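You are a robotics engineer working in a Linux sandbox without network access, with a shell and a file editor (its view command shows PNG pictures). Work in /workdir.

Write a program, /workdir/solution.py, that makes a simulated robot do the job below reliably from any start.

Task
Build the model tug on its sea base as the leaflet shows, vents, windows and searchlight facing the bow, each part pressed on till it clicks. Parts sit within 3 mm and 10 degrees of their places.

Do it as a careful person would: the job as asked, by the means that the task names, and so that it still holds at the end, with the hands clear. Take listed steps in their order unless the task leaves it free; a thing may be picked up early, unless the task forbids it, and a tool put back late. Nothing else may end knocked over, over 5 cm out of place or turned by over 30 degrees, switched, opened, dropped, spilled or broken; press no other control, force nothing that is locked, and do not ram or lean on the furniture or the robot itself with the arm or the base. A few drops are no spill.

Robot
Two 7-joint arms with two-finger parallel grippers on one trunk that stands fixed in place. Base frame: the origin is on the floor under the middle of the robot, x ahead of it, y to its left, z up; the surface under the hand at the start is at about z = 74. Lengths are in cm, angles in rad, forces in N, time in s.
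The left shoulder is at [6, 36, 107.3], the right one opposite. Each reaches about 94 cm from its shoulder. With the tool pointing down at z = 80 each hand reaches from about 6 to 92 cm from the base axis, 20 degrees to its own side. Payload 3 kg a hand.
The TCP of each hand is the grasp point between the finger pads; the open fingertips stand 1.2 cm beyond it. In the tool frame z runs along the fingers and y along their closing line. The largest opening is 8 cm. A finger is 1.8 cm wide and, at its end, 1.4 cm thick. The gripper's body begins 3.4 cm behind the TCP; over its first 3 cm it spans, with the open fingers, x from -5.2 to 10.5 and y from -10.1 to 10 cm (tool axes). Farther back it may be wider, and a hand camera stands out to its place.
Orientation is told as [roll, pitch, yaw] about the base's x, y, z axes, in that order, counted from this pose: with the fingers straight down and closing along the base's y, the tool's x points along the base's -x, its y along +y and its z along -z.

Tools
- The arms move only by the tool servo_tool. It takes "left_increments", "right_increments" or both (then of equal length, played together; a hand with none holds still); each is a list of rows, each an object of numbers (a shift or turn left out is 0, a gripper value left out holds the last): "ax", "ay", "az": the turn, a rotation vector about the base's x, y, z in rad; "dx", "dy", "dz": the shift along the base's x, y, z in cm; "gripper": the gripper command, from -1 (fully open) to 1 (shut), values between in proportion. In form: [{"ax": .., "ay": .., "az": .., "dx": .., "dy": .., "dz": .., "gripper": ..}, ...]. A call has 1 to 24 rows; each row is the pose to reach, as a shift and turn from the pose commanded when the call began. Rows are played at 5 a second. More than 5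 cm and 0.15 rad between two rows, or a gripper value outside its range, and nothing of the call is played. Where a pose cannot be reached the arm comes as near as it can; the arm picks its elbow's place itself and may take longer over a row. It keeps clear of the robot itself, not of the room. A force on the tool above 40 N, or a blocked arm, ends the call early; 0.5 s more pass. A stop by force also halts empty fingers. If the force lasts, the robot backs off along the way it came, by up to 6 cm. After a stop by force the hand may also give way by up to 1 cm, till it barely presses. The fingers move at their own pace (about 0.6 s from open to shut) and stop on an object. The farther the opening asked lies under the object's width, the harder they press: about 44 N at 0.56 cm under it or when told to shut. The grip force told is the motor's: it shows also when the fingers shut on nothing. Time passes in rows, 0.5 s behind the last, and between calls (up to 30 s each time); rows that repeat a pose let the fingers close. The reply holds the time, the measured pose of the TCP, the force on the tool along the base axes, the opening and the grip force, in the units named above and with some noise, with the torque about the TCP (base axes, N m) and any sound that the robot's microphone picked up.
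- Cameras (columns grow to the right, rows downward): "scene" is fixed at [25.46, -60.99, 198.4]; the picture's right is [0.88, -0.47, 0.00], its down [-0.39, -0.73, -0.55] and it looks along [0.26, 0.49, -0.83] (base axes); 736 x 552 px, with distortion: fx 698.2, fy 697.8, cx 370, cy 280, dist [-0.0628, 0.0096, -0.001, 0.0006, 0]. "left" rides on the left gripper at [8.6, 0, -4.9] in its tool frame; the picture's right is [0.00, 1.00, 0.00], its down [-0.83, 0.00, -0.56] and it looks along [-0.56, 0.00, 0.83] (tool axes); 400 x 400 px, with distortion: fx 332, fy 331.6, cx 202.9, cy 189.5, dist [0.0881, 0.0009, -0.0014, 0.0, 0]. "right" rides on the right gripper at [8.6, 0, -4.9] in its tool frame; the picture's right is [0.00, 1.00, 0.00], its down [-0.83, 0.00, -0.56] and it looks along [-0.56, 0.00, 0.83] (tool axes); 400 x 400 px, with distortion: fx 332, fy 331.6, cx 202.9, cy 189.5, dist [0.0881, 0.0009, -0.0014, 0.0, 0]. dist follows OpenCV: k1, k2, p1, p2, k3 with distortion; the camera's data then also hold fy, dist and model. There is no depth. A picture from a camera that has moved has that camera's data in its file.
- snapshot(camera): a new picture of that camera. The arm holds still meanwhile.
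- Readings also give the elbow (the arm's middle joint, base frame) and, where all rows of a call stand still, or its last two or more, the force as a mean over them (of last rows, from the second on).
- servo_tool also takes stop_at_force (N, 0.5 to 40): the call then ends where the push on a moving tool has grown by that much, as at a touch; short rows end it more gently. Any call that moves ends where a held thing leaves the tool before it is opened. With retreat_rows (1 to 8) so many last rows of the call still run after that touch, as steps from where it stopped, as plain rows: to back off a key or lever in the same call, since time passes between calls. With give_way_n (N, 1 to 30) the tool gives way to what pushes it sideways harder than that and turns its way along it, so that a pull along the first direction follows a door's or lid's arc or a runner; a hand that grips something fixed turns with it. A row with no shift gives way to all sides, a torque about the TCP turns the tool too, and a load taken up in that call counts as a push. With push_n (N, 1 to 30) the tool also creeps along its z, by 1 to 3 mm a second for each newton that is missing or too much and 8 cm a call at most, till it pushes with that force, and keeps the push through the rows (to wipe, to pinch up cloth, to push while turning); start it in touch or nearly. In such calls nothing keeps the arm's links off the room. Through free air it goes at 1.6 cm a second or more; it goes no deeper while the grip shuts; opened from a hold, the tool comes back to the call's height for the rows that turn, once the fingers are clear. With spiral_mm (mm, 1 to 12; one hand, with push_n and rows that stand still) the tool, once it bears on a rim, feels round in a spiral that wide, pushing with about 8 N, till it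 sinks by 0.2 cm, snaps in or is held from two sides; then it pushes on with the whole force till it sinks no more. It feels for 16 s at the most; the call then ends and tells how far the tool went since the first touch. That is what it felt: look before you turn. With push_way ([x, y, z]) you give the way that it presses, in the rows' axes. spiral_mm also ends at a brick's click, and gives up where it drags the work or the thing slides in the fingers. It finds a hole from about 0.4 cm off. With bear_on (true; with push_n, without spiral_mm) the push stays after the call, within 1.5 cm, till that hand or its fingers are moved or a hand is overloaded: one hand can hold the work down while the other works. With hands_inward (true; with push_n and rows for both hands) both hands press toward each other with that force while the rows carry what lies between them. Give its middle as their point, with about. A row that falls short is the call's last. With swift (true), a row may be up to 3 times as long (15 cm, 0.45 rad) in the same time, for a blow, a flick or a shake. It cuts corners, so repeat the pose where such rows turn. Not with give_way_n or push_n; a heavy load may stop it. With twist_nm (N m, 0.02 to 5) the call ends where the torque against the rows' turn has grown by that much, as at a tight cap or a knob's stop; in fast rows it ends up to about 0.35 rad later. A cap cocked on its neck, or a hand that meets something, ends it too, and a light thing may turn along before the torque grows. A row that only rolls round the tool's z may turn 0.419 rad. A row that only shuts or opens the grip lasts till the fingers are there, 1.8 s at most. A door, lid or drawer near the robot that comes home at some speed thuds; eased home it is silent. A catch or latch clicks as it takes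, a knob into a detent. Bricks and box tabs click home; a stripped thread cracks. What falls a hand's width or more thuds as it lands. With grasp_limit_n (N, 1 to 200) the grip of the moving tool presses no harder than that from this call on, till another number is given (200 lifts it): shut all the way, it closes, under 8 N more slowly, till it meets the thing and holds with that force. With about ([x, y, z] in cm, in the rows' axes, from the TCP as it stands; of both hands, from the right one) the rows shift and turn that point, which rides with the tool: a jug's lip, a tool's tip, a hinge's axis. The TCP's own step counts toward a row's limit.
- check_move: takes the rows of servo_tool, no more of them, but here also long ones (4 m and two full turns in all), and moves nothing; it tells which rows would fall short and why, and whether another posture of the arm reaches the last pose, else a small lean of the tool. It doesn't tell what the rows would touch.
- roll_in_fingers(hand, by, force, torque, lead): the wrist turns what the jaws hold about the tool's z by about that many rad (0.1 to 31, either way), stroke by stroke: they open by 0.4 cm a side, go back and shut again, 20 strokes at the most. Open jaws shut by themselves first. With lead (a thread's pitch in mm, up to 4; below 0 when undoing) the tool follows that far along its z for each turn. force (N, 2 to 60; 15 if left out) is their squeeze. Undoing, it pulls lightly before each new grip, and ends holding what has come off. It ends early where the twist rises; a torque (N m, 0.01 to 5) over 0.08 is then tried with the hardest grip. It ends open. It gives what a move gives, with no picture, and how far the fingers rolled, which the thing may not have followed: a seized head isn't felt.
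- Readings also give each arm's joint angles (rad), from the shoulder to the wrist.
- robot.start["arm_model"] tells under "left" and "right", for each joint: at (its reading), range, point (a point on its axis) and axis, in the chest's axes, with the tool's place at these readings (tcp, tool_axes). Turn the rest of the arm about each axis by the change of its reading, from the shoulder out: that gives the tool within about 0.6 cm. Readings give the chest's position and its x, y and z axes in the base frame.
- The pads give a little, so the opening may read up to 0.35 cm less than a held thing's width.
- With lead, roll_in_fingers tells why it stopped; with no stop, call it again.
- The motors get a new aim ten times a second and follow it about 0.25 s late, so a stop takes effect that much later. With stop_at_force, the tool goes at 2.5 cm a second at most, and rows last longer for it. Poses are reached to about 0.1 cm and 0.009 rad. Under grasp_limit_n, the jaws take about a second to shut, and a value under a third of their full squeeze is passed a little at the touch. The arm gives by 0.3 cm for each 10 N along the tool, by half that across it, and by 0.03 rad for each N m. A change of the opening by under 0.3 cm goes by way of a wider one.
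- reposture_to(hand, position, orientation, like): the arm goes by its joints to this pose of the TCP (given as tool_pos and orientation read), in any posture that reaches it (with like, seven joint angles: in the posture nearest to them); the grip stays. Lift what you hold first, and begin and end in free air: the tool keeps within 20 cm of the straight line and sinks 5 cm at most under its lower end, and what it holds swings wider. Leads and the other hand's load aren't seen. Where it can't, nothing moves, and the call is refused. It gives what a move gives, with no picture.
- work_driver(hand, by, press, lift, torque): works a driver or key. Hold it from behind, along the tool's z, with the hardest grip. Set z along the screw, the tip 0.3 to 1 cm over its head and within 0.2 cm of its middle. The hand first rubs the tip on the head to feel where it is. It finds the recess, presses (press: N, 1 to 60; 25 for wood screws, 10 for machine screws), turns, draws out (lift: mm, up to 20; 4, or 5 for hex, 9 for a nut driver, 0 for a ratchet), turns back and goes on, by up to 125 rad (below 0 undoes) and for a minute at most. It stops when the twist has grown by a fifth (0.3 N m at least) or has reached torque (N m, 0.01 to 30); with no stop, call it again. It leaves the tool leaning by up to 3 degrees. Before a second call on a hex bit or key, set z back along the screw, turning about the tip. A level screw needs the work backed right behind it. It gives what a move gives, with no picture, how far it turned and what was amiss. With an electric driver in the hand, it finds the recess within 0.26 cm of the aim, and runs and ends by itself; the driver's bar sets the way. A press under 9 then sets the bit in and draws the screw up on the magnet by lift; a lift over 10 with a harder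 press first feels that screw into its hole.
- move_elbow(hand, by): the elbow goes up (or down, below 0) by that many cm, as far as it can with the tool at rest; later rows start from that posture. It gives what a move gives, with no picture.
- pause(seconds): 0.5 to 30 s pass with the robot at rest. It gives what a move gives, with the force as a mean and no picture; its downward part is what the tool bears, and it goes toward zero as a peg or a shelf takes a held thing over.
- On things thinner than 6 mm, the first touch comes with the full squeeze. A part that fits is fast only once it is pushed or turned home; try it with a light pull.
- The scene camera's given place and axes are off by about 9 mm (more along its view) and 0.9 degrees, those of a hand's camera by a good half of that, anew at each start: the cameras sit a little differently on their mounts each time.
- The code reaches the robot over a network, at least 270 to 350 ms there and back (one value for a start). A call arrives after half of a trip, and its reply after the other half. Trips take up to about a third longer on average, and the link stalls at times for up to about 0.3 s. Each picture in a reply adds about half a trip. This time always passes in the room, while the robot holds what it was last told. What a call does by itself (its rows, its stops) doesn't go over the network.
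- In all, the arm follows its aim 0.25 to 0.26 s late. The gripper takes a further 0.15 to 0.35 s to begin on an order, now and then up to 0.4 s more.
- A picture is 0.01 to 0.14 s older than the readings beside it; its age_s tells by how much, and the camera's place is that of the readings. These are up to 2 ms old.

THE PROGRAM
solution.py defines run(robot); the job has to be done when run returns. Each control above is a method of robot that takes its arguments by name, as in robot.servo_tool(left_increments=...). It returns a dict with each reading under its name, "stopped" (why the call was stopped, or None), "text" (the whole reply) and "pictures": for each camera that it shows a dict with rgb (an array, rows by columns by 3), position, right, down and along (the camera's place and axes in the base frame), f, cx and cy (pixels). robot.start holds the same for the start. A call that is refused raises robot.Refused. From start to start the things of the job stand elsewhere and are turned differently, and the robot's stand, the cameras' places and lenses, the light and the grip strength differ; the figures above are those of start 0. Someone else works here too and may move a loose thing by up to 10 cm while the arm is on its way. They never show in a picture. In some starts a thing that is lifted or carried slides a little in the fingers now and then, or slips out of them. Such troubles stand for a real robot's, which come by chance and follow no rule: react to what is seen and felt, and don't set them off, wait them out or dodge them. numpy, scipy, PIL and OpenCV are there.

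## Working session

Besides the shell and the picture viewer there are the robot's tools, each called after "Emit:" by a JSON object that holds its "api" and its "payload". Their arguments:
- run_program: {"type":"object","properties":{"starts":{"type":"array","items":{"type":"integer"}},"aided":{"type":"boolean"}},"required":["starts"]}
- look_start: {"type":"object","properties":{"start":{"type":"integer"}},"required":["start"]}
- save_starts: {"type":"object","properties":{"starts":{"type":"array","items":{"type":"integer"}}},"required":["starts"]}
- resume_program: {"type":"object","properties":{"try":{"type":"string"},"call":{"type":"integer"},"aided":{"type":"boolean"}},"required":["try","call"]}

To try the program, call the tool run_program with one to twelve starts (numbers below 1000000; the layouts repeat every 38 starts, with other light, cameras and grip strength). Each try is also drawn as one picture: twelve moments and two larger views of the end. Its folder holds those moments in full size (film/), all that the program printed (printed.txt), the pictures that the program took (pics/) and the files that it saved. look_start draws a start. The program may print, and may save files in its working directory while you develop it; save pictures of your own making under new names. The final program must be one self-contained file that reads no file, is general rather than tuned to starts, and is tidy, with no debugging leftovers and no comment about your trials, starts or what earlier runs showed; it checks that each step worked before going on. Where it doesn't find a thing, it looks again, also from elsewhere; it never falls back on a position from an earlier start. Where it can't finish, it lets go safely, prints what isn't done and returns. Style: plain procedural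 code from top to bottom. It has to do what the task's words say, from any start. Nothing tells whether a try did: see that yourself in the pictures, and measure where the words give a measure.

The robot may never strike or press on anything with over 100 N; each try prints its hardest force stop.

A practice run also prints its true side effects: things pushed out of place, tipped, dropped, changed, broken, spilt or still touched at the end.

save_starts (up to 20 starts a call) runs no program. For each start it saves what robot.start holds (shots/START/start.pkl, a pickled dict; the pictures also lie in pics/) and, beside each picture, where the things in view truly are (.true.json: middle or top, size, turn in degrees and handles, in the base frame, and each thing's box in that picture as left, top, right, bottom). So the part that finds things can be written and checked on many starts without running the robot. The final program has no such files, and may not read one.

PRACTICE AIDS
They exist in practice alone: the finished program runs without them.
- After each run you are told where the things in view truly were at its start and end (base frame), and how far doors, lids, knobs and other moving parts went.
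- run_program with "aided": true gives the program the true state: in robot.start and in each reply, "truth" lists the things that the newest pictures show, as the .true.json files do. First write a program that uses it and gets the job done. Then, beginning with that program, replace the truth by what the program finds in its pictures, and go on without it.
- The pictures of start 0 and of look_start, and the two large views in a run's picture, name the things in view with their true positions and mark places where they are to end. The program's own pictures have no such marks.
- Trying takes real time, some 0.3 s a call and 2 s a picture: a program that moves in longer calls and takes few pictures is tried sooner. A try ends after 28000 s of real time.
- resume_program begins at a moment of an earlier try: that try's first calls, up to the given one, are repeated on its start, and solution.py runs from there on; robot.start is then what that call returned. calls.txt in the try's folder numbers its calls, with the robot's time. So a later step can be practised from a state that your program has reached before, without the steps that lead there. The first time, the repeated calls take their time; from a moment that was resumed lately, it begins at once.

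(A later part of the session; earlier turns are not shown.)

```bash
cd /workdir && ls && wc -l src/*.py && cat build.sh && cat src/a_head.py src/b_parts.py
```

```text
build.sh
dev
pics
runs
shots
solution.py
src
src_019
src_029
start0
tmp_others.png
view
  156 src/a_head.py
  131 src/b_parts.py
  118 src/c_arm.py
   54 src/d_see.py
  122 src/e_fit.py
  250 src/f_room.py
  281 src/g_plan.py
  577 src/h_job.py
 1689 total
#!/bin/bash
# build.sh [dev [LIMIT [DROPS]]]: joins src/*.py into solution.py; with "dev" the logging tail is added
cd /workdir; cat src/*.py > solution.py
[ "$1" = dev ] && { printf '\n\n_LIMIT = %s\n_DROPS = dict(%s)\n' "${2:-1600}" "$3"; cat dev/tail.py; } >> solution.py
python3 -c "exec(open('solution.py').read())" && wc -l solution.py
"""Builds the model steam tug on its sea base, in the leaflet's order."""
from itertools import product
from operator import itemgetter

import cv2
import numpy as np
from scipy.spatial import ConvexHull, cKDTree
from scipy.spatial.transform import Rotation

# Lengths are in cm, angles in rad, forces in N. A pose is a 4 x 4 matrix.
TABLE_Z = 74.0
UP = np.array([0.0, 0.0, 1.0])
TOOL_DOWN = np.diag([-1.0, 1.0, -1.0])
first, second = itemgetter(0), itemgetter(1)


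# ---------------------------------------------------------------- poses

def pose_of(position=(0, 0, 0), rotation=np.eye(3)):
    pose = np.eye(4)
    pose[:3, :3], pose[:3, 3] = rotation, position
    return pose


def turn(vector):
    return cv2.Rodrigues(np.asarray(vector, float))[0]


def turn_vector(rotation):
    return Rotation.from_matrix(rotation[:3, :3]).as_rotvec()


def upright(x, y, z, yaw):
    return pose_of((x, y, z), turn(UP * yaw))


def yaw_of(pose):
    return np.arctan2(pose[1, 0], pose[0, 0])


def tilt_of(pose):
    return np.arccos(np.clip(pose[2, 2], -1, 1))


def wrap(angle):
    return (angle + np.pi) % (2 * np.pi) - np.pi


def inverse(pose):
    return pose_of(-pose[:3, :3].T @ pose[:3, 3], pose[:3, :3].T)


def carry(pose, points):
    return np.asarray(points) @ pose[:3, :3].T + pose[:3, 3]


def shifted(pose, shift):
    return pose_of(pose[:3, 3] + shift, pose[:3, :3])


def unit(vectors):
    return vectors / (np.linalg.norm(vectors, axis=-1, keepdims=True) + 1e-12)


# ---------------------------------------------------------------- shapes

def block(x0, x1, y0, y1, z0, z1):
    return np.array([(x, y, z) for x in (x0, x1) for y in (y0, y1) for z in (z0, z1)], float)


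def lathe(profile, axis=2, centre=(0, 0, 0), sides=20):
    """A round body from (place along the axis, radius) pairs."""
    angles = (np.arange(sides) + 0.5) * 2 * np.pi / sides
    rings = [np.c_[r * np.cos(angles), r * np.sin(angles), np.full(sides, h)] for h, r in profile]
    return np.roll(np.vstack(rings), axis + 1, axis=1) + centre


def loft(outline, levels):
    """A body from half an outline and (height, length scale, width scale) levels."""
    ring = np.vstack([outline, np.array(outline) * (1, -1)])
    return np.vstack([np.c_[ring * (sx, sy), np.full(len(ring), z)] for z, sx, sy in levels])


def peg(x, y, z, length, width, height, bevel=0.13, slope=0.25):
    body = block(-length / 2, length / 2, -width / 2, width / 2, 0, height - slope)
    top = block(bevel - length / 2, length / 2 - bevel, bevel - width / 2, width / 2 - bevel, height, height)
    return np.vstack([body, top[::2]]) + (x, y, z)


def make_model(solids):
    """Faces and edges of a thing made of convex solids, each given as (corner points, colour)."""
    planes, starts, colours, edges, corners, volumes = [], [], [], [], [], []
    for points, colour in solids:
        hull = ConvexHull(points)
        alike = np.abs(hull.equations[:, None] - hull.equations[None]).max(2) < 1e-4
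        kept, face = np.unique(alike.argmax(1), return_inverse=True)
        face = face + len(planes)
        for i, neighbours in enumerate(hull.neighbors):
            for k, j in enumerate(neighbours):
                if face[i] < face[j]:
                    edges.append([*(np.delete(hull.simplices[i], k) + len(corners)), face[i], face[j]])
        starts.append(len(planes))
        planes.extend(hull.equations[kept])
        colours.extend([colour] * len(kept))
        corners.extend(points)
        volumes.append(hull.volume)
    corners = np.array(corners)
    low, high = corners.min(0), corners.max(0)
    return dict(planes=np.array(planes), first=np.array(starts), last=np.r_[starts[1:], len(planes)],
                colours=np.array(colours, float), edges=np.array(edges), corners=corners,
                bounds=np.array([[p.min(0), p.max(0)] for p, _ in solids]),
                balance=np.average([p.mean(0) for p, _ in solids], axis=0, weights=volumes),
                middle=(low + high) / 2, radius=np.linalg.norm(high - low) / 2, low=low, high=high)


TIPPINGS = [np.array([np.eye(3)] + [turn(step * turn(UP * k * np.pi / 45)[:, 0]) for k in range(90)])
            for step in (0.08, 0.02, 0.003)]


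def set_down(model, rotation):
    """The pose in which a thing so turned touches z = 0, with its weight over the origin."""
    return pose_of((*-rotation[:2] @ model["balance"], -(model["corners"] @ rotation[2]).min()), rotation)


def tipped_to_rest(model, rotation):
    """How a thing ends up turned when it is set down so turned: it tips while its weight can sink."""
    arms = model["corners"] - model["balance"]
    for tippings in TIPPINGS:
        while best := (tippings[:, 2] @ rotation @ arms.T).min(1).round(6).argmax():
            rotation = tippings[best] @ rotation
    return rotation


def cast(model, pose, origin, rays):
    """How far each ray runs till it meets the model, and the face that it meets (-1: none)."""
    start, way = carry(inverse(pose), origin), rays @ pose[:3, :3]
    way = np.where(np.abs(way) < 1e-9, 1e-9, way)
    depth, face = np.full(len(rays), np.inf), np.full(len(rays), -1)
    offset = model["middle"] - start
    near = np.flatnonzero(offset @ offset - (way @ offset) ** 2 < model["radius"] ** 2)
    if len(near) == 0:
        return depth, face
    crossings = (model["bounds"] - start)[None] / way[near, None, None]
    in_box = crossings.min(2).max(2) <= crossings.max(2).min(2)
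    for k in np.flatnonzero(in_box.any(0)):
        chosen = near[in_box[:, k]]
        planes = model["planes"][model["first"][k]:model["last"][k]]
        slope = way[chosen] @ planes[:, :3].T
        slope[np.abs(slope) < 1e-9] = 1e-9
        reach = -(planes[:, :3] @ start + planes[:, 3]) / slope
        entries = np.where(slope < 0, reach, -np.inf)
        enter, leave = entries.max(1), np.where(slope > 0, reach, np.inf).min(1)
        hit = (enter < leave) & (enter > 0) & (enter < depth[chosen])
        depth[chosen[hit]] = enter[hit]
        face[chosen[hit]] = entries.argmax(1)[hit] + model["first"][k]
    return depth, face


# ---------------------------------------------------------------- the kit
# A part's origin is the middle of its underside and its x points to the bow. Colours are multiples of the table's.

WHITE, GREY, BLACK = (2.0, 1.9, 1.7), (1.6, 1.52, 1.38), (0.35, 0.35, 0.35)
BRASS, WOOD, DARK_WOOD = (1.8, 1.48, 0.82), (1.1, 0.72, 0.5), (0.45, 0.37, 0.33)
RED, YELLOW, GREEN = (1.6, 0.55, 0.48), (2.0, 1.52, 0.5), (0.42, 0.72, 0.5)
PINE, GLASS, SEA = (1.3, 0.92, 0.6), (1.5, 1.65, 1.65), (0.7, 1.15, 1.25)
UNKNOWN = (np.nan, np.nan, np.nan)

SEA_OUTLINE = [(-15.86, 3.7), (-15.42, 5.15), (-14.3, 6.19), (-12.94, 6.65), (11.08, 6.65), (12.73, 6.36),
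               (14.63, 5.09), (15.61, 3.26), (15.84, 1.67)]
HULL_OUTLINE = [(-12.95, 0), (-12.5, 0.8), (-11.7, 1.45), (-10, 2.1), (-8, 2.5), (-5, 2.72), (0, 2.78), (3, 2.7),
                (5.5, 2.5), (8, 2.03), (10.5, 1.17), (12.95, 0)]
BOAT_OUTLINE = [(-1.73, 0), (-1.2, 0.47), (-0.6, 0.75), (0, 0.8), (0.6, 0.75), (1.2, 0.47), (1.73, 0)]

SOLIDS = {
    "base": [(loft(SEA_OUTLINE, [(0, 1.038, 1.086), (1.73, 1.038, 1.086)]), DARK_WOOD),
             (loft(SEA_OUTLINE, [(1.73, 1, 1), (2.4, 1, 1)]), SEA),
             (block(-3.5, 3.5, -7.3, -7, 0.34, 1.5), BRASS),
             (peg(-5, 1.2, 2.4, 4.0, 1.38, 0.9), GREY), (peg(5.5, 1.2, 2.4, 1.16, 1.38, 0.9), GREY),
             (peg(9.2, -4.3, 2.4, 0.78, 0.78, 0.7), GREY)],
    "hull": [(loft(HULL_OUTLINE, [(0, 0.95, 0.92), (0.74, 0.962, 0.94)]), (0.75, 0.32, 0.28)),
             (loft(HULL_OUTLINE, [(0.74, 0.962, 0.94), (2.5, 0.992, 0.987)]), GREEN),
             (loft(HULL_OUTLINE, [(2.5, 0.992, 0.987), (2.9, 0.998, 0.997)]), GREY),
             (loft(HULL_OUTLINE, [(2.9, 0.998, 0.997), (3.0, 1, 1)]), GREEN),
             (loft(HULL_OUTLINE, [(2.9, 0.97, 0.9), (3.01, 0.97, 0.9)]), (1.15, 0.95, 0.72)),
             (peg(-9.8, 0, 3, 0.84, 1.26, 0.5), GREY), (peg(-3.5, 0, 3, 2.85, 1.25, 0.7), GREY),
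             (peg(4.2, 0, 3, 1.03, 1.25, 0.7), GREY), (peg(9.1, 0, 3, 0.62, 0.62, 0.9), GREY)],
    "deckhouse": [(block(-6.85, 6.85, -1.77, 1.77, 0, 2.2), WHITE), (block(4, 5, -1.79, 1.79, 0.12, 1.86), WOOD),
                  *[(lathe([(-1.79, 0.33), (1.79, 0.33)], 1, (x, 0, 1.25), 10), BLACK) for x in (-5.2, -3, -0.8, 1.4)],
                  (peg(-5.1, 0, 2.2, 1.18, 0.43, 0.55), GREY), (peg(1, 0, 2.2, 0.89, 0.89, 0.87), GREY),
                  *[(peg(-2.2, y, 2.2, 0.39, 0.39, 0.68), GREY) for y in (-1.05, 1.05)],
                  (peg(4.7, 0, 2.2, 1.37, 0.98, 0.57), GREY)],
    "vent": [(lathe([(0, 0.69), (0.18, 0.69)]), WHITE), (lathe([(0.18, 0.56), (3.09, 0.56)]), WHITE),
             (lathe([(-0.66, 0.19), (-0.4, 0.55), (0, 0.71), (0.66, 0.75)], 0, (0, 0, 3.09)), WHITE),
             (lathe([(0.56, 0.63), (0.68, 0.63)], 0, (0, 0, 3.09)), RED)],
    "lifeboat": [(loft(BOAT_OUTLINE, [(0, 0.82, 0.86), (1.29, 1, 1)]), (1.9, 1.0, 0.5)),
                 *[(block(x - 0.07, x + 0.07, -0.75, 0.75, 1.25, 1.33), WHITE) for x in (-0.6, 0.6)]],
    "smokestack": [(lathe([(0, 1.24), (0.3, 1.24)]), YELLOW), (lathe([(0.3, 1.1), (4.6, 1.1)]), YELLOW),
                   (lathe([(3.58, 1.12), (4.09, 1.12)]), RED), (lathe([(4.6, 1.13), (5.83, 1.13)]), BLACK)],
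    "wheelhouse": [(block(-1.57, 1.57, -1.67, 1.67, 0, 2.6), WOOD),
                   (block(0.1, 1.3, -1.69, 1.69, 1.29, 2.3), GLASS),
                   *[(block(1.4, 1.59, y - 0.4, y + 0.4, 1.29, 2.3), GLASS) for y in (-1.05, 0, 1.05)],
                   (peg(0, 0, 2.6, 1.18, 0.77, 0.52), GREY)],
    "roof": [(block(-1.9, 1.9, -1.96, 1.96, 0, 0.92), (1.18, 1.18, 1.14)),
             (lathe([(0.92, 0.15), (1.76, 0.15)], 2, (0.8, 0, 0), 8), BRASS),
             (lathe([(0.31, 0.49), (1.28, 0.49)], 0, (0, 0, 1.76)), BRASS),
             (lathe([(1.28, 0.38), (1.33, 0.38)], 0, (0, 0, 1.76)), WHITE)],
    "mast": [(block(-0.73, 0.73, -0.73, 0.73, 0, 1.73), PINE), (lathe([(1.73, 0.36), (9.19, 0.23)], sides=12), PINE),
             (lathe([(9.19, 0.29), (9.7, 0.29)], sides=12), BRASS),
             (lathe([(-1.71, 0.155), (1.71, 0.155)], 1, (0, 0, 7.38), 8), PINE)],
    "winch": [(block(-0.99, 0.99, -1.28, 1.28, 0, 0.74), BLACK),
              *[(block(-0.78, 0.78, y * 1.07, y * 1.29, 0.74, 2.05), BLACK) for y in (-1, 1)],
              (lathe([(-1.07, 0.59), (1.07, 0.59)], 1, (0, 0, 1.42)), BRASS)],
    "buoy": [(lathe([(0, 1.15), (1.2, 1.15)]), RED), (lathe([(1.2, 0.8), (3.19, 0.27)]), RED),
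             (lathe([(3.19, 0.39), (3.77, 0.39)], sides=12), WHITE)],
    "leaflet": [(block(0, 21, -21.8, 21.8, 0, 4), (0.7, 0.5, 0.36)),
                (np.array([(x, y, z) for x, z in ((0.5, 4.4), (0.6, 4), (19.7, 4), (19.7, 30.6)) for y in (-21, 21)]),
                 GREY)],
}
MODELS = {kind: make_model(solids) for kind, solids in SOLIDS.items()}

# The leaflet's steps: the part's name, its kind and its seat in the sea base's frame.
STEPS = [("hull", "hull", (0, 1.2, 2.4)),
         ("deckhouse", "deckhouse", (0, 1.2, 5.4)),
         ("port vent", "vent", (-2.2, 2.25, 7.6)),
         ("starboard vent", "vent", (-2.2, 0.15, 7.6)),
         ("lifeboat", "lifeboat", (-5.1, 1.2, 7.6)),
         ("smokestack", "smokestack", (1, 1.2, 7.6)),
         ("wheelhouse", "wheelhouse", (5, 1.2, 7.6)),
         ("roof", "roof", (5, 1.2, 10.2)),
         ("mast", "mast", (9.1, 1.2, 5.4)),
         ("winch", "winch", (-9.8, 1.2, 5.4)),
         ("buoy", "buoy", (9.2, -4.3, 2.4))]
# How many turns of a part fit its peg alike. The round ones have a square socket underneath.
SYMMETRY = {"lifeboat": 2, "mast": 2, "winch": 2, "smokestack": 4, "buoy": 4}
ROUND = ("smokestack", "buoy")
LONG = ("hull", "deckhouse")
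SLENDER = ("vent", "smokestack", "mast")  # these line up with the pads, so the closing line has to be level
# The quarter turns after which a part looks nearly the same.
LOOKALIKES = {"hull": (0, 2), "deckhouse": (0, 2), "vent": (0, 1, 2, 3), "wheelhouse": (0, 1, 2, 3),
              "roof": (0, 1, 2, 3), "mast": (0, 1), "winch": (0, 1)}
# Ways to hold a standing part: the fingers' closing line (degrees from the bow), the TCP's x and z, the part's width
# there, and how much less the grip is liked.
ALL_ROUND = range(0, 180, 15)
GRIPS = {"hull": [(90, 0, 2.3, 5.6, 0), (90, 2.5, 2.3, 5.5, 1), (90, -3, 2.3, 5.5, 1)],
         "deckhouse": [(90, x, 1.6, 3.55, 0.4 * abs(x)) for x in (0, -2, 2, -4, 4)],
         "vent": [(angle, 0, 2.05, 1.12, 0.6 * abs(np.sin(np.radians(2 * angle)))) for angle in ALL_ROUND],
         "lifeboat": [(90, 0, 1.45, 1.55, 0), (0, 0, 1.45, 3.4, 2)],
         "smokestack": [(angle, 0, 5.1, 2.25, 0) for angle in ALL_ROUND],
         "wheelhouse": [(90, 0, 2.0, 3.35, 0), (0, 0, 2.0, 3.15, 1)],
         "roof": [(90, 0, 1.35, 3.92, 0), (0, 0, 1.35, 3.8, 1)],
         "mast": [(0, 0, 7.4, 0.5, 0), *[(angle, 0, 9.0, 0.5, 2) for angle in range(0, 180, 30)]],
         "winch": [(90, 0, 1.6, 2.57, 0), (0, 0, 1.5, 1.9, 1.5)],
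         "buoy": [(angle, 0, 1.35, 2.3, 0) for angle in ALL_ROUND]}
# Pegs by which the long parts can be drawn along the table, given in the same way.
PEG_GRIPS = {"hull": [(0, -3.5, 4.3, 2.85, 0), (0, 4.2, 4.3, 1.03, 1), (90, -3.5, 4.3, 1.25, 0)],
             "deckhouse": [(0, 1, 3.5, 0.89, 0), (90, 1, 3.5, 0.89, 0)]}
# Where fingertips can press on a seated part: x, z and the fingers' opening.
TOUCHES = {"hull": [(0.8, 3, 0), (-12.1, 3, 0), (-5.6, 3, 4.1)],
           "deckhouse": [(-0.7, 2.2, 0), (-5.1, 2.2, 2.2), (-5.8, 2.2, 2.2)],
           "vent": [(0.1, 3.8, 0), (-0.3, 3.8, 0)], "lifeboat": [(0, 1.33, 0)], "smokestack": [(0, 5.83, 0)],
           "wheelhouse": [(0, 3.12, 0)], "roof": [(0, 0.92, 1.8)], "mast": [(0, 9.7, 0)], "winch": [(0, 2.05, 0)],
           "buoy": [(0, 3.77, 0)]}
# With its roof on, the wheelhouse is pinched from both sides instead.
PINCH = [(0, 0.5, 5.0)]
# Where a part that has fallen over is held (x and z), and how tall the peg under each part is.
LYING_GRIPS = {"hull": (0, 1.5), "deckhouse": (-0.6, 1.1), "vent": (0, 3.1), "lifeboat": (0, 0.7),
               "smokestack": (0, 4.3), "wheelhouse": (0, 1.8), "roof": (0, 0.5), "mast": (0, 4.6),
               "winch": (0, 1.3), "buoy": (0, 0.8)}
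PEG_HEIGHTS = {"hull": 0.9, "deckhouse": 0.7, "vent": 0.68, "lifeboat": 0.55, "smokestack": 0.87, "wheelhouse": 0.57,
               "roof": 0.52, "mast": 0.9, "winch": 0.5, "buoy": 0.7}
# Small joints click under a light push; a harder one levers the joints below them open.
PUSH = {"hull": 10, "deckhouse": 6, "roof": 2}
LIGHT_PUSH = 3
CARRIERS = ("hull", "deckhouse", "wheelhouse")


def stances_of(kind):
    """The poses in which a part can rest on a table, the standing one first."""
    model, count = MODELS[kind], 24 if kind in ROUND else SYMMETRY.get(kind, 1)
    if "stances" not in model:
        model["stances"] = [np.eye(4)]
        for rotation in Rotation.random(200, random_state=0).as_matrix():
            rotation = tipped_to_rest(model, rotation)
            ups = np.array([turn(UP * 2 * np.pi * k / count) @ rotation[2] for k in range(count)])
            if max((ups @ stance[2, :3]).max() for stance in model["stances"]) < np.cos(0.5):
                model["stances"].append(set_down(model, rotation))
    return model["stances"]
```

```bash
cd /workdir && cat src/c_arm.py src/d_see.py
```

```text
# ---------------------------------------------------------------- the arms

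HANDS = ("left", "right")
SIDE = {"left": 1, "right": -1}
OTHER = {"left": "right", "right": "left"}
ARM_LENGTH, WRIST_BACK, WRIST_OFFSET = 71.9, 20.7, 8.8
# The forearm's end as boxes round the wrist, with x toward the shoulder and z along the tool.
FOREARM_BOXES = np.array([[(0, -13, -5), (12, 13, 5)], [(0, -7, -5.5), (14.5, 7, 5.5)]])
ROW_SHIFT, ROW_TURN = 4.5, 0.135

rig = {}     # the robot, its last readings, the hand cameras' mounts and the sounds heard


def tool_at(position, yaw, lean=(0, 0, 0)):
    """A tool pose: fingers down, turned by yaw, then leant by a turn about the room's axes."""
    return pose_of(position, turn(lean) @ turn(UP * yaw) @ TOOL_DOWN)


def tool_pose(hand):
    return rig["pose"][hand]


def opening(hand):
    return rig["reading"][f"{hand}_gripper_width"]


def note(reply):
    """Keeps a reply's readings and sounds."""
    rig["reading"].update({key: value for key, value in reply.items() if key.startswith(HANDS)})
    for hand in HANDS:
        rotation = Rotation.from_euler("xyz", rig["reading"][f"{hand}_orientation"]).as_matrix()
        rig["pose"][hand] = pose_of(rig["reading"][f"{hand}_tool_pos"], rotation @ TOOL_DOWN)
    for line in reply["text"].splitlines():
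        if line.startswith("heard"):
            rig["heard"] += [word.strip(",.") for word in line.split()[1:]]
    return reply


def shoulder(hand):
    return np.add(rig["start"]["chest position"], rig["start"]["arm_model"][hand]["point"][1])


def wrist_window(hand, position):
    """The middle and half width of the tool yaws that the last joint allows at a place."""
    arm = rig["start"]["arm_model"][hand]
    way = position - shoulder(hand)
    low, high = arm["range"][6]
    return np.arctan2(way[1], way[0]) + np.sign(arm["axis"][6][2]) * (low + high) / 2, (high - low) / 2


def coordinates(hand, pose):
    """A tool pose as position, yaw (counted the way that the wrist has to turn) and lean."""
    rotation = pose[:3, :3] @ TOOL_DOWN
    middle, _ = wrist_window(hand, pose[:3, 3])
    yaw = np.arctan2(rotation[1, 0] - rotation[0, 1], rotation[0, 0] + rotation[1, 1])
    return np.r_[pose[:3, 3], middle + wrap(yaw - middle), turn_vector(rotation @ turn(-UP * yaw))]


def reach_to_spare(hand, pose):
    """How far (cm) a tool pose lies inside the arm's reach; a wrist near its stop counts as well."""
    along = pose[:3, 2]
    way = pose[:3, 3] - WRIST_BACK * along - shoulder(hand)
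    stretch = np.hypot(way @ along, np.linalg.norm(way - (way @ along) * along) - WRIST_OFFSET)
    middle, half = wrist_window(hand, pose[:3, 3])
    return min(ARM_LENGTH - stretch, 10 * (half - 0.25 - abs(coordinates(hand, pose)[3] - middle)),
               SIDE[hand] * pose[1, 3] + 26)


def path_through(hand, poses, pace=1.0):
    """The poses of the rows that lead through the given ones, gently at both ends."""
    points = np.array([coordinates(hand, pose) for pose in poses])
    steps = np.diff(points, axis=0)
    lengths = np.maximum(np.linalg.norm(steps[:, :3], axis=1) / ROW_SHIFT,
                         (np.abs(steps[:, 3]) + np.linalg.norm(steps[:, 4:], axis=1)) / ROW_TURN)
    marks = np.r_[0, np.cumsum(lengths + 1e-6)]
    speeds = np.r_[0.5, np.ones(max(0, int(np.ceil(marks[-1] / pace - 1.15)))), 0.5, 0.15]
    places = np.cumsum(speeds) / speeds.sum() * marks[-1]
    rows = np.array([np.interp(places, marks, column) for column in points.T]).T
    return [tool_at(row[:3], row[3], row[4:]) for row in rows]


def rows_from(origin, poses, width=None):
    names = ("dx", "dy", "dz", "ax", "ay", "az")
    grip = {} if width is None else {"gripper": float(np.clip(1 - width / 4, -1, 1))}
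    return [dict(zip(names, map(float, np.r_[pose[:3, 3] - origin[:3, 3],
                                             turn_vector(pose[:3, :3] @ origin[:3, :3].T)])), **grip) for pose in poses]


def servo(hand, rows, **options):
    return note(rig["robot"].servo_tool(**{f"{hand}_increments": rows}, **options))


def move(hand, *poses, width=None, pace=1.0, **options):
    """Moves the tool through the poses and lets it settle. Tells whether it got there."""
    origin = tool_pose(hand)
    path = path_through(hand, [origin, *poses], pace) + [poses[-1]] * 2
    for done in range(0, len(path), 24):
        stretch = path[done:done + 24]
        if servo(hand, rows_from(origin, stretch, width), **options)["stopped"]:
            return False
        origin = stretch[-1]
    return np.linalg.norm(tool_pose(hand)[:3, 3] - origin[:3, 3]) < 1


def set_opening(hand, width, **options):
    servo(hand, rows_from(np.eye(4), [np.eye(4)] * 2, width), **options)


def hand_boxes(width):
    """The fingers, the gripper's body, its camera and the wrist, as (low, high) corners in the tool frame."""
    fingers = [((-x, side * width / 2, z0), (x, side * (width / 2 + thick), z1)) for side in (-1, 1)
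               for x, thick, z0, z1 in ((0.9, 1.45, -0.3, 1.2), (1.0, 2.0, -1.6, -0.3), (1.05, 2.7, -3.4, -1.6))]
    body = [((-2.0, -10.2, -6), (2.0, 10.2, -3.4)), ((-3.2, -10.4, -12), (3.2, 10.4, -6)),
            ((-5.3, -2.2, -9), (0, 2.2, -4.6)), ((0, -0.8, -9), (8, 0.8, -5)), ((6.6, -1.8, -8), (10.5, 1.8, -3.4)),
            ((-6, -6, -28), (6, 6, -10))]
    return np.sort(np.array(fingers + body, float), axis=1)


# ---------------------------------------------------------------- the hand cameras

def camera_frame(picture):
    u, _, vt = np.linalg.svd(np.array([picture["right"], picture["down"], picture["along"]], float).T)
    return pose_of(picture["position"], u @ vt)


def view_of(hand, picture):
    frame = camera_frame(picture)
    lens = np.array([[picture["f"], 0, picture["cx"]], [0, picture["fy"], picture["cy"]], [0, 0, 1]], float)
    return dict(hand=hand, rgb=np.asarray(picture["rgb"])[..., :3], frame=frame, lens=lens, width=opening(hand),
                dist=np.array(picture["dist"], float), tool=frame @ inverse(rig["mount"][hand]))


def take_view(hand):
    return view_of(hand, note(rig["robot"].snapshot(camera=hand))["pictures"][hand])


def camera_of(view):
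    return view["frame"] @ rig["trim"][view["hand"]]


def project(view, points):
    """The pixels of points in the room; what lies far off the camera's axis lands outside the picture."""
    local = carry(inverse(camera_of(view)), points)
    x, y = (np.clip(local[..., i] / np.maximum(local[..., 2], 0.01), -1, 1) for i in (0, 1))
    k1, k2, p1, p2, k3 = view["dist"]
    r = x * x + y * y
    gain = 1 + r * (k1 + r * (k2 + r * k3))
    bent = np.stack([x * gain + 2 * p1 * x * y + p2 * (r + 2 * x * x),
                     y * gain + 2 * p2 * x * y + p1 * (r + 2 * y * y)], -1)
    return bent * view["lens"].diagonal()[:2] + view["lens"][:2, 2]


def rays_through(view, pixels):
    flat = cv2.undistortPoints(np.reshape(pixels, (-1, 1, 2)).astype(float), view["lens"], view["dist"])[:, 0]
    return unit(np.c_[flat, np.ones(len(flat))] @ camera_of(view)[:3, :3].T)


def on_plane(view, pixels, z):
    origin, rays = camera_of(view)[:3, 3], rays_through(view, pixels)
    return origin + rays * ((z - origin[2]) / np.minimum(rays[:, 2], -0.01))[:, None]


def inside(view, pixels, border=0):
    return ((pixels >= border) & (pixels <= np.array(view["rgb"].shape[1::-1]) - 1 - border)).all(-1)


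def aimed_at(hand, target, distance, yaw, pitch=0.0):
    """The tool pose that puts a point in the middle of the hand's picture; pitch makes the view steeper."""
    pose = tool_at((0, 0, 0), yaw, turn(UP * yaw) @ (0, pitch, 0))
    return shifted(pose, target - carry(pose @ rig["mount"][hand], (0, 0, distance)))
```

```bash
cd /workdir && cat src/e_fit.py src/f_room.py
```

```text
# ---------------------------------------------------------------- fitting shapes to pictures
# A scene is a list of (model, pose) that stand on the table.

def fingers_in(view):
    """The camera's own fingers as a scene, a little larger than they are."""
    solids = [(block(*(box + [[-0.1], [0.1]]).T.ravel()), UNKNOWN) for box in hand_boxes(view["width"])[:6]]
    if "fingers" not in view:
        view["fingers"] = [(make_model(solids), view["tool"])]
    return view["fingers"]


def render(scene, origin, rays):
    """The depth and the colour that each ray meets."""
    nearest, colours = np.full(len(rays), np.inf), np.ones((len(rays), 3))
    for model, pose in scene:
        depth, face = cast(model, pose, origin, rays)
        hit = depth < nearest
        nearest[hit] = depth[hit]
        colours[hit] = lit(model["colours"][face[hit]], model["planes"][face[hit], :3] @ pose[2, :3])
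    return nearest, colours


def lit(colours, upward):
    """Colours as they show on faces that look up by so much: the light comes from above and leaves a sheen."""
    return colours * (0.5 + 0.45 * upward.clip(-0.6, 1))[..., None] + 0.3 * upward.clip(0, 1)[..., None]


def visible_edges(model, pose, view, others, spacing=4):
    """Points on the model's edges that show in a view: in its frame, their pixels, normals and colour steps."""
    origin = camera_of(view)[:3, 3]
    eye, edges, planes = carry(inverse(pose), origin), model["edges"], model["planes"]
    facing = (planes[:, :3] @ eye + planes[:, 3] > 0)[edges[:, 2:]]
    sharp = (planes[edges[:, 2], :3] * planes[edges[:, 3], :3]).sum(1) < 0.8
    edges = edges[facing.any(1) & (sharp | ~facing.all(1))]
    a, b = model["corners"][edges[:, 0]], model["corners"][edges[:, 1]]
    lengths = view["lens"][0, 0] * np.linalg.norm(unit(b - eye) - unit(a - eye), axis=1) + 1e-9
    ends = np.cumsum(lengths)
    spacing = np.clip(ends[-1] / 150, 1.5, spacing)
    places = np.arange(spacing / 2, ends[-1], spacing)
    k = np.searchsorted(ends, places)
    local = b[k] + (a[k] - b[k]) * ((ends[k] - places) / lengths[k])[:, None]
    pixels = project(view, carry(pose, local))
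    along = unit(project(view, carry(pose, local + 0.01 * unit(b[k] - a[k]))) - pixels)
    shown = inside(view, pixels, 4)
    local, pixels, normals = local[shown], pixels[shown], along[shown, ::-1] * (-1, 1)
    if len(local) == 0:
        return local, pixels, normals, local
    ways = carry(pose, local) - origin
    rays = np.vstack([unit(ways), rays_through(view, pixels + normals), rays_through(view, pixels - normals)])
    depth, colours = render([(model, pose), *others, *fingers_in(view)], origin, rays)
    steps = np.subtract(*colours.reshape(3, -1, 3)[1:])
    shown = (depth[:len(ways)] > np.linalg.norm(ways, axis=1) - 0.05) & (np.linalg.norm(steps, axis=1) > 0.25)
    return local[shown], pixels[shown], normals[shown], unit(steps[shown])


def find_edges(view, pixels, normals, steps, reach):
    """How far along its normal each pixel's colour step truly lies, and how clear it is (0 to 1)."""
    offsets = np.arange(-reach - 1, reach + 1.01, 0.5)
    image, profile = view["rgb"].astype(np.float32), 0
    for aside in (-1, 0, 1):
        spots = (pixels + aside * normals[:, ::-1] * (1, -1))[:, None] + offsets[:, None] * normals[:, None]
        profile = profile + cv2.remap(image, spots.astype(np.float32), None, cv2.INTER_CUBIC,
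                                      borderMode=cv2.BORDER_REPLICATE) / 3
    slope = ((profile[:, 2:] - profile[:, :-2]) * steps[:, None]).sum(2)
    if view.get("either_way"):
        slope = np.abs(slope)
    before, here, after, offsets = slope[:, :-2], slope[:, 1:-1], slope[:, 2:], offsets[2:-2]
    scores = np.where((here >= after) & (here > before), here * np.exp(-0.8 * (offsets / reach) ** 2), 0)
    best = np.arange(len(scores)), scores.argmax(1)
    bend = np.minimum(before - 2 * here + after, -1e-6)[best]
    clear = np.clip(scores[best] / 12, 0, 1) * (scores[best] > 3)
    return offsets[best[1]] + np.clip(0.25 * (before - after)[best] / bend, -0.5, 0.5), clear


def nudge(values):
    return pose_of(values[:3], turn(values[3:]))


# How far a pose may be off, along and about three axes.
ON_TABLE = (3, 3, 1e-4, 1e-5, 1e-5, 0.5)
ANYHOW = (1, 1, 0.4, 0.15, 0.15, 0.3)
# How far (pixels) edges are sought in each round of a fit, for things that look large and small.
WIDE, NARROW = (20, 12, 8, 4, 2), (8, 4, 2)


def fit_pose(model, pose, views, others=(), reaches=(6, 3, 2), doubt=ON_TABLE, axes=np.eye(3), trimmed=()):
    """Moves a pose till the model's edges lie on those in the views, and with it the trimmed hands' cameras.
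    doubt tells how far it may be off along and about the axes. Gives the pose and the share of edges that fit."""
    pivot = pose_of(carry(pose, model["middle"]), axes)
    scale = np.r_[doubt, [1, 1, 1, 0.015, 0.015, 0.015] * len(trimmed)]
    trims, values = dict(rig["trim"]), np.zeros(len(scale))

    def apply(values):
        changes = (values * scale).reshape(-1, 6)
        rig["trim"].update({hand: trims[hand] @ nudge(change) for hand, change in zip(trimmed, changes[1:])})
        return pivot @ nudge(changes[0]) @ inverse(pivot) @ pose

    def misses(values, found):
        moved = apply(values)
        return np.concatenate([((project(view, carry(moved, local)) - goal) * normals).sum(1)
                               for view, local, goal, normals, _ in found])

    for reach in reaches:
        found = []
        for view in views:
            local, pixels, normals, steps = visible_edges(model, apply(values), view, others)
            if len(local):
                offsets, clear = find_edges(view, pixels, normals, steps, reach)
                found.append((view, local, pixels + offsets[:, None] * normals, normals, clear))
        if not found:
            return pose, 0.0
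        clear, miss = np.concatenate([entry[4] for entry in found]), misses(values, found)
        slopes = np.array([(misses(values + step, found) - miss) / 1e-3 for step in 1e-3 * np.eye(len(scale))]).T
        step, left = np.zeros(len(scale)), miss
        for softness in (reach / 2, reach / 3, reach / 4, reach / 4):
            weighted = slopes.T * (0.2 * clear / (1 + (left / softness) ** 2))
            step = -np.linalg.solve(weighted @ slopes + np.eye(len(scale)), weighted @ miss + values)
            left = miss + slopes @ step
        values = values + step
    return apply(values), float(np.mean((np.abs(left) < 1.3) & (clear > 0)))


# ---------------------------------------------------------------- what stands on the table

TONES = np.float32([[1 / 3, 1, 0], [1 / 3, -1, 1], [1 / 3, 0, -1]])


def read_table(view):
    """Adds a view's tones (brightness and two hues, all as logs against the table's) and its bare table."""
    logs = np.log(cv2.GaussianBlur(view["rgb"].astype(np.float32), (0, 0), 0.8) + 6)
    tones = logs @ TONES
    soft = cv2.GaussianBlur(logs, (0, 0), 1.0)
    smooth = np.hypot(cv2.Sobel(soft, -1, 1, 0), cv2.Sobel(soft, -1, 0, 1)).max(2) / 8 < 0.028
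    rows, columns = smooth.shape
    pixels = np.mgrid[0:rows:4, 0:columns:4][::-1].reshape(2, -1).T
    own = render(fingers_in(view), camera_of(view)[:3, 3], rays_through(view, pixels))[0] < np.inf
    view["hidden"] = cv2.resize(cv2.dilate(own.reshape(rows // 4, -1).astype(np.uint8), np.ones((5, 5))),
                                (columns, rows)) > 0
    grey = smooth & ~view["hidden"] & (np.abs(tones[..., 1:] + 0.08).max(2) < 0.2)
    spots = on_plane(view, pixels, TABLE_Z)
    usual = grey[::4, ::4].ravel() & (np.abs(spots[:, :2] - (62, 0)) < (26, 34)).all(1)
    if usual.sum() > 150:
        rig["table"][view["hand"]] = np.median(tones[::4, ::4].reshape(-1, 3)[usual], axis=0)
    view["tones"] = tones = tones - rig["table"].get(view["hand"], np.median(tones[grey], axis=0))
    like = grey & (np.abs(tones[..., 1:]).max(2) < 0.09) & (np.abs(tones[..., 0] - 0.1) < 0.9)
    _, patches, stats, _ = cv2.connectedComponentsWithStats(cv2.erode(like.astype(np.uint8), np.ones((3, 3))))
    large = stats[:, cv2.CC_STAT_AREA] > (8 * view["lens"][0, 0] / (camera_of(view)[2, 3] - TABLE_Z)) ** 2
    view["bare"] = large[patches] & (patches > 0)
    return view


CELL = 0.3
TABLE_FRONT = 40  # nearer than this the robot's own shade and body get into the pictures
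GRID = np.moveaxis(np.mgrid[34:104:CELL, -58:58:CELL], 0, -1)


def sample(view, key, points):
    """A view's map at the pixels of some points, and which of them the view shows."""
    pixels = project(view, points)
    shown = inside(view, pixels, 1)
    columns, rows = np.moveaxis(np.where(shown[..., None], pixels + 0.5, 0).astype(int), -1, 0)
    return view[key][rows, columns], shown & ~view["hidden"][rows, columns]


def at_height(places, z):
    return np.concatenate([places, np.full((*places.shape[:-1], 1), z)], -1)


def guess_base(views, closing=1.5):
    """The sea base's rough pose, bow either way, from where the views see blue at the sea's height.
    Gaps in the blue are closed up to the given width."""
    blue, seen = np.zeros((2, *GRID.shape[:2]))
    for view in views:
        tones, shown = sample(view, "tones", at_height(GRID, TABLE_Z + 2.4))
        blue, seen = blue + (shown & (tones[..., 1] < -0.1)), seen + shown
    sea = cv2.blur((blue > 0.5 * np.maximum(seen, 2)).astype(np.float32), (5, 5)) > 0.5
    sea = cv2.morphologyEx(sea.astype(np.uint8), cv2.MORPH_CLOSE, np.ones((int(closing / CELL),) * 2))
    count, patches, stats, _ = cv2.connectedComponentsWithStats(sea)
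    if count < 2 or stats[1:, cv2.CC_STAT_AREA].max() * CELL ** 2 < 200:
        return None
    places = GRID[patches == 1 + stats[1:, cv2.CC_STAT_AREA].argmax()]
    way = np.linalg.eigh(np.cov(places.T))[1][:, 1]
    return upright(*places.mean(0), TABLE_Z, np.arctan2(way[1], way[0]))


def carve(views, points):
    """Which points no view looks through to the bare table, and how many views show each."""
    free, seen = np.zeros(points.shape[:-1], bool), np.zeros(points.shape[:-1], int)
    for view in views:
        bare, shown = sample(view, "bare", points)
        free, seen = free | (bare & shown), seen + shown
    return ~free & (seen > 0), seen


def covered(scene, places, margin):
    """Which places on the table lie under the things of a scene."""
    under = np.zeros(places.shape[:-1], bool)
    for model, pose in scene:
        sides = ConvexHull(carry(pose, model["corners"])[:, :2]).equations
        near = np.linalg.norm(places - carry(pose, model["middle"])[:2], axis=-1) < model["radius"] + margin
        under[near] |= (places[near] @ sides[:, :2].T + sides[:, 2]).max(1) < margin
    return under


def skin_of(model, count):
    """Points spread over a model's outside, and the faces that they lie on."""
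    chance, points, faces = np.random.default_rng(0), [], []
    for way in unit(block(-1, 1, -1, 1, -0.8, 0.8)):
        origin = model["middle"] + 5 * model["radius"] * way
        rays = unit(chance.uniform(model["low"], model["high"], (count, 3)) - origin)
        depth, face = cast(model, np.eye(4), origin, rays)
        points.extend(origin + rays[face >= 0] * depth[face >= 0, None])
        faces.extend(face[face >= 0])
    chosen = chance.permutation(len(points))[:count]
    return np.array(points)[chosen], np.array(faces)[chosen]


def alike(tones, colours):
    """How well tones in a picture match expected colours, from 0 to 1."""
    return np.exp(-0.5 * (((tones - np.log(colours + 0.02) @ TONES) / (0.42, 0.17, 0.2)) ** 2).sum(-1))


def likeness(model, pose, views, others):
    """How well the views show a thing in its colours at a pose, with bare table round it; from 0 to 1."""
    inner, outer = [0.0], [0.5]
    for view in views:
        outline = project(view, carry(pose, model["corners"]))
        low, high = outline.min(0) - 8, outline.max(0) + 8
        pixels = np.mgrid[low[0]:high[0]:44j, low[1]:high[1]:44j].reshape(2, -1).T.round().astype(int)
        pixels = pixels[inside(view, pixels)]
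        pixels = pixels[~view["hidden"][pixels[:, 1], pixels[:, 0]]]
        if len(pixels):
            origin, rays = camera_of(view)[:3, 3], rays_through(view, pixels)
            (depth, colours), behind = render([(model, pose)], origin, rays), render(others, origin, rays)[0]
            tones = view["tones"][pixels[:, 1], pixels[:, 0]]
            match = alike(tones, colours)
            inner.extend(match[depth < behind])
            outer.extend(np.abs(tones[np.isinf(depth) & np.isinf(behind), 1:]).max(1) < 0.1)
    return np.mean(inner) * (0.5 + 0.5 * np.mean(outer))


def views_of(model, pose, views, most):
    """The views that show a thing from nearest."""
    middle = carry(pose, model["middle"])
    showing = [view for view in views if sample(view, "bare", middle)[1]]
    return sorted(showing, key=lambda view: np.linalg.norm(camera_of(view)[:3, 3] - middle))[:most]


def rough_poses(model, stance, yaws, places, views):
    """For each place, the yaw at which the model's colours show best in the views, and how well."""
    points, faces = skin_of(model, 110)
    normals = model["planes"][faces, :3] @ stance[:3, :3].T
    points, colours = carry(stance, points), lit(model["colours"][faces], normals[:, 2])
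    scores, counts = np.zeros((2, len(yaws), len(places)))
    for view in views:
        shown = np.flatnonzero(sample(view, "bare", places)[1])
        eye = camera_of(view)[:3, 3] - places[shown]
        for i, yaw in enumerate(yaws if len(shown) else ()):
            facing = unit(eye) @ turn(UP * yaw) @ normals.T > 0.25
            kept = facing.any(0)
            tones, seen = sample(view, "tones", places[shown, None] + points[kept] @ turn(UP * yaw).T)
            seen &= facing[:, kept]
            scores[i, shown] += (alike(tones, colours[kept]) * seen).sum(1)
            counts[i, shown] += seen.sum(1)
    scores /= counts + 25
    return scores.max(0), yaws[scores.argmax(0)]


def strange_on_boat(views, scene):
    """The top of the scene's first thing under the grid, and where the views show other colours than its own."""
    ground, under, eye = at_height(GRID, TABLE_Z), covered(scene[:1], GRID, 0), scene[0][1][:3, 3] + 1e4 * UP
    ground[under, 2] = np.maximum(TABLE_Z, eye[2] - cast(*scene[0], eye, unit(ground[under] - eye))[0])
    points, votes, seen = ground[under] + 0.6 * UP, 0, 0
    for view in views:
        origin = camera_of(view)[:3, 3]
        depth, colours = render(scene, origin, unit(points - origin))
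        tones, shown = sample(view, "tones", points)
        shown &= depth > np.linalg.norm(points - origin, axis=1)
        votes, seen = votes + shown * (alike(tones, colours) < 0.3), seen + shown
    under[under] = votes > 0.6 * seen
    return ground, cv2.morphologyEx(under.astype(np.uint8), cv2.MORPH_CLOSE, np.ones((3, 3))) > 0


# A poor fit is tried again from these turns and shifts.
JOLTS = [(0.4, (0.4, 0.4)), (0.4, (-0.4, -0.4)), (-0.4, (0.4, -0.4)), (-0.4, (-0.4, 0.4))]


def swung(model, pose, yaw, shift=(0, 0)):
    """A thing's pose once it is turned about its middle and shifted along the table."""
    middle = carry(pose, model["middle"])
    return upright(*middle + (*shift, 0), yaw) @ shifted(pose, -middle)


def search(kind, views, others, fallen=None):
    """Where the views show a part, as (certainty, pose), the best first. It is taken to stand on the table, unless
    a mask tells where it may have fallen; then the boat, the first of the other things, is searched too."""
    model, found, anyhow = MODELS[kind], [], fallen is not None
    ground, taken = strange_on_boat(views, others) if anyhow else (at_height(GRID, TABLE_Z), False)
    taken = taken | carve(views, at_height(GRID, TABLE_Z + 0.6))[0] & ~covered(others, GRID, 0.8)
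    depth = cv2.distanceTransform(taken.astype(np.uint8), cv2.DIST_L2, 3) * CELL
    for stance in stances_of(kind) if anyhow else [np.eye(4)]:
        corners = carry(stance, model["corners"])
        size = np.array(cv2.minAreaRect(np.float32(corners[corners[:, 2] < 4, :2]))[1])
        radius = int((np.hypot(*size) / 2 + 1.8) / CELL)
        ring = cv2.circle(np.zeros((2 * radius + 1, 2 * radius + 1)), (radius, radius), radius, 1)
        alone = 1 - cv2.filter2D(taken.astype(float), -1, ring / ring.sum())
        likely = (depth > 0.3 * min(*size, corners[:, 2].max())) & (alone > 0.55)
        if tilt_of(stance):
            likely &= fallen
        if size.min() > 3:
            likely[::2], likely[:, ::2] = False, False
        places, yaws = ground[likely], np.arange(0, 2 * np.pi, min(1.6 / size.max(), 0.8))
        scores = rough_poses(model, stance, yaws[::4], places, views)[0] * alone[likely]
        kept = np.argsort(-scores)[:150]
        scores, best = rough_poses(model, stance, yaws, places[kept], views)
        places, scores = places[kept], scores * alone[likely][kept]
        for _ in range(2 if tilt_of(stance) else 4):
            if scores.max(initial=0) > 0.1:
                k = scores.argmax()
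                found.append(settle(kind, upright(*places[k], best[k]) @ stance, views, others, anyhow))
                scores[np.linalg.norm(places - places[k], axis=1) < 2] = 0
    for certainty, pose in sorted(found, key=first)[-2:]:
        if 0.08 < certainty < 0.35:
            found += [settle(kind, swung(model, pose, yaw, shift), views, others, anyhow) for yaw, shift in JOLTS]
    return sorted(found, key=first, reverse=True)


def find_leaflet(views, others):
    """The pose of the leaflet's stand: a wide block at the back, with bare table before and beside it."""
    taken, seen = carve(views, at_height(GRID, TABLE_Z + 0.6))
    ahead, aside = np.mgrid[-40:41, -84:85] * CELL
    block_part = (ahead > -0.8) & (np.abs(aside) < 22.8)
    border = (ahead > -3) & ~block_part
    evidence = np.where((seen > 0) & ~covered(others, GRID, 0.8), 2.0 * taken - 1, 0)
    scores = cv2.filter2D(evidence, -1, block_part / block_part.sum() - border / border.sum(),
                          borderType=cv2.BORDER_CONSTANT)
    if scores.max() < 1:
        return None
    x, y = GRID.reshape(-1, 2)[scores.argmax()]
    views = [view for view in views if sample(view, "bare", np.array([x, y, TABLE_Z + 4]))[1]]
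    # Things that stand close before it look like a part of its block, so its front may lie farther back.
    fits = [fit_pose(MODELS["leaflet"], upright(x + back, y, TABLE_Z, 0), views, others, (6, 3, 2))
            for back in np.arange(-0.5, 10, 0.8)]
    return max(fits, key=second)[0]


def other_things(views, known):
    """Points that fill whatever else may stand on the table."""
    taken = carve(views, at_height(GRID, TABLE_Z + 0.6))[0] & (GRID[..., 0] > TABLE_FRONT)
    taken = cv2.morphologyEx(taken.astype(np.uint8), cv2.MORPH_OPEN, np.ones((3, 3))) > 0
    places = GRID[::3, ::3][taken[::3, ::3] & ~covered(known, GRID[::3, ::3], 2.5)]
    columns = np.stack([at_height(places, TABLE_Z + z) for z in np.arange(2.5, 21, 1.2)])
    filled, seen = carve(views, columns)
    return columns[np.logical_and.accumulate(filled | (seen == 0))]


def settle(kind, pose, views, others, anyhow=False):
    """Fits a loose part to the views, trying it turned as well, and if asked also tilted: (certainty, pose)."""
    model, fits = MODELS[kind], []
    views = views_of(model, pose, views, 5)
    large = kind in LONG or any(np.linalg.norm((camera_of(view) - pose)[:3, 3]) < 28 for view in views)
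    for quarter in LOOKALIKES.get(kind, (0,)):
        fitted, share = fit_pose(model, swung(model, pose, quarter * np.pi / 2), views, others,
                                 WIDE if large else NARROW)
        fits.append((share * likeness(model, fitted, views, others), fitted))
    if anyhow:
        fitted, share = fit_pose(model, max(fits, key=first)[1], views, others, (8, 5, 3, 2), ANYHOW)
        fitted = shifted(fitted, UP * max(0, TABLE_Z - carry(fitted, model["corners"])[:, 2].min()))
        fits.append((0.82 * share * likeness(model, fitted, views, others), fitted))
    return max(fits, key=first)
```

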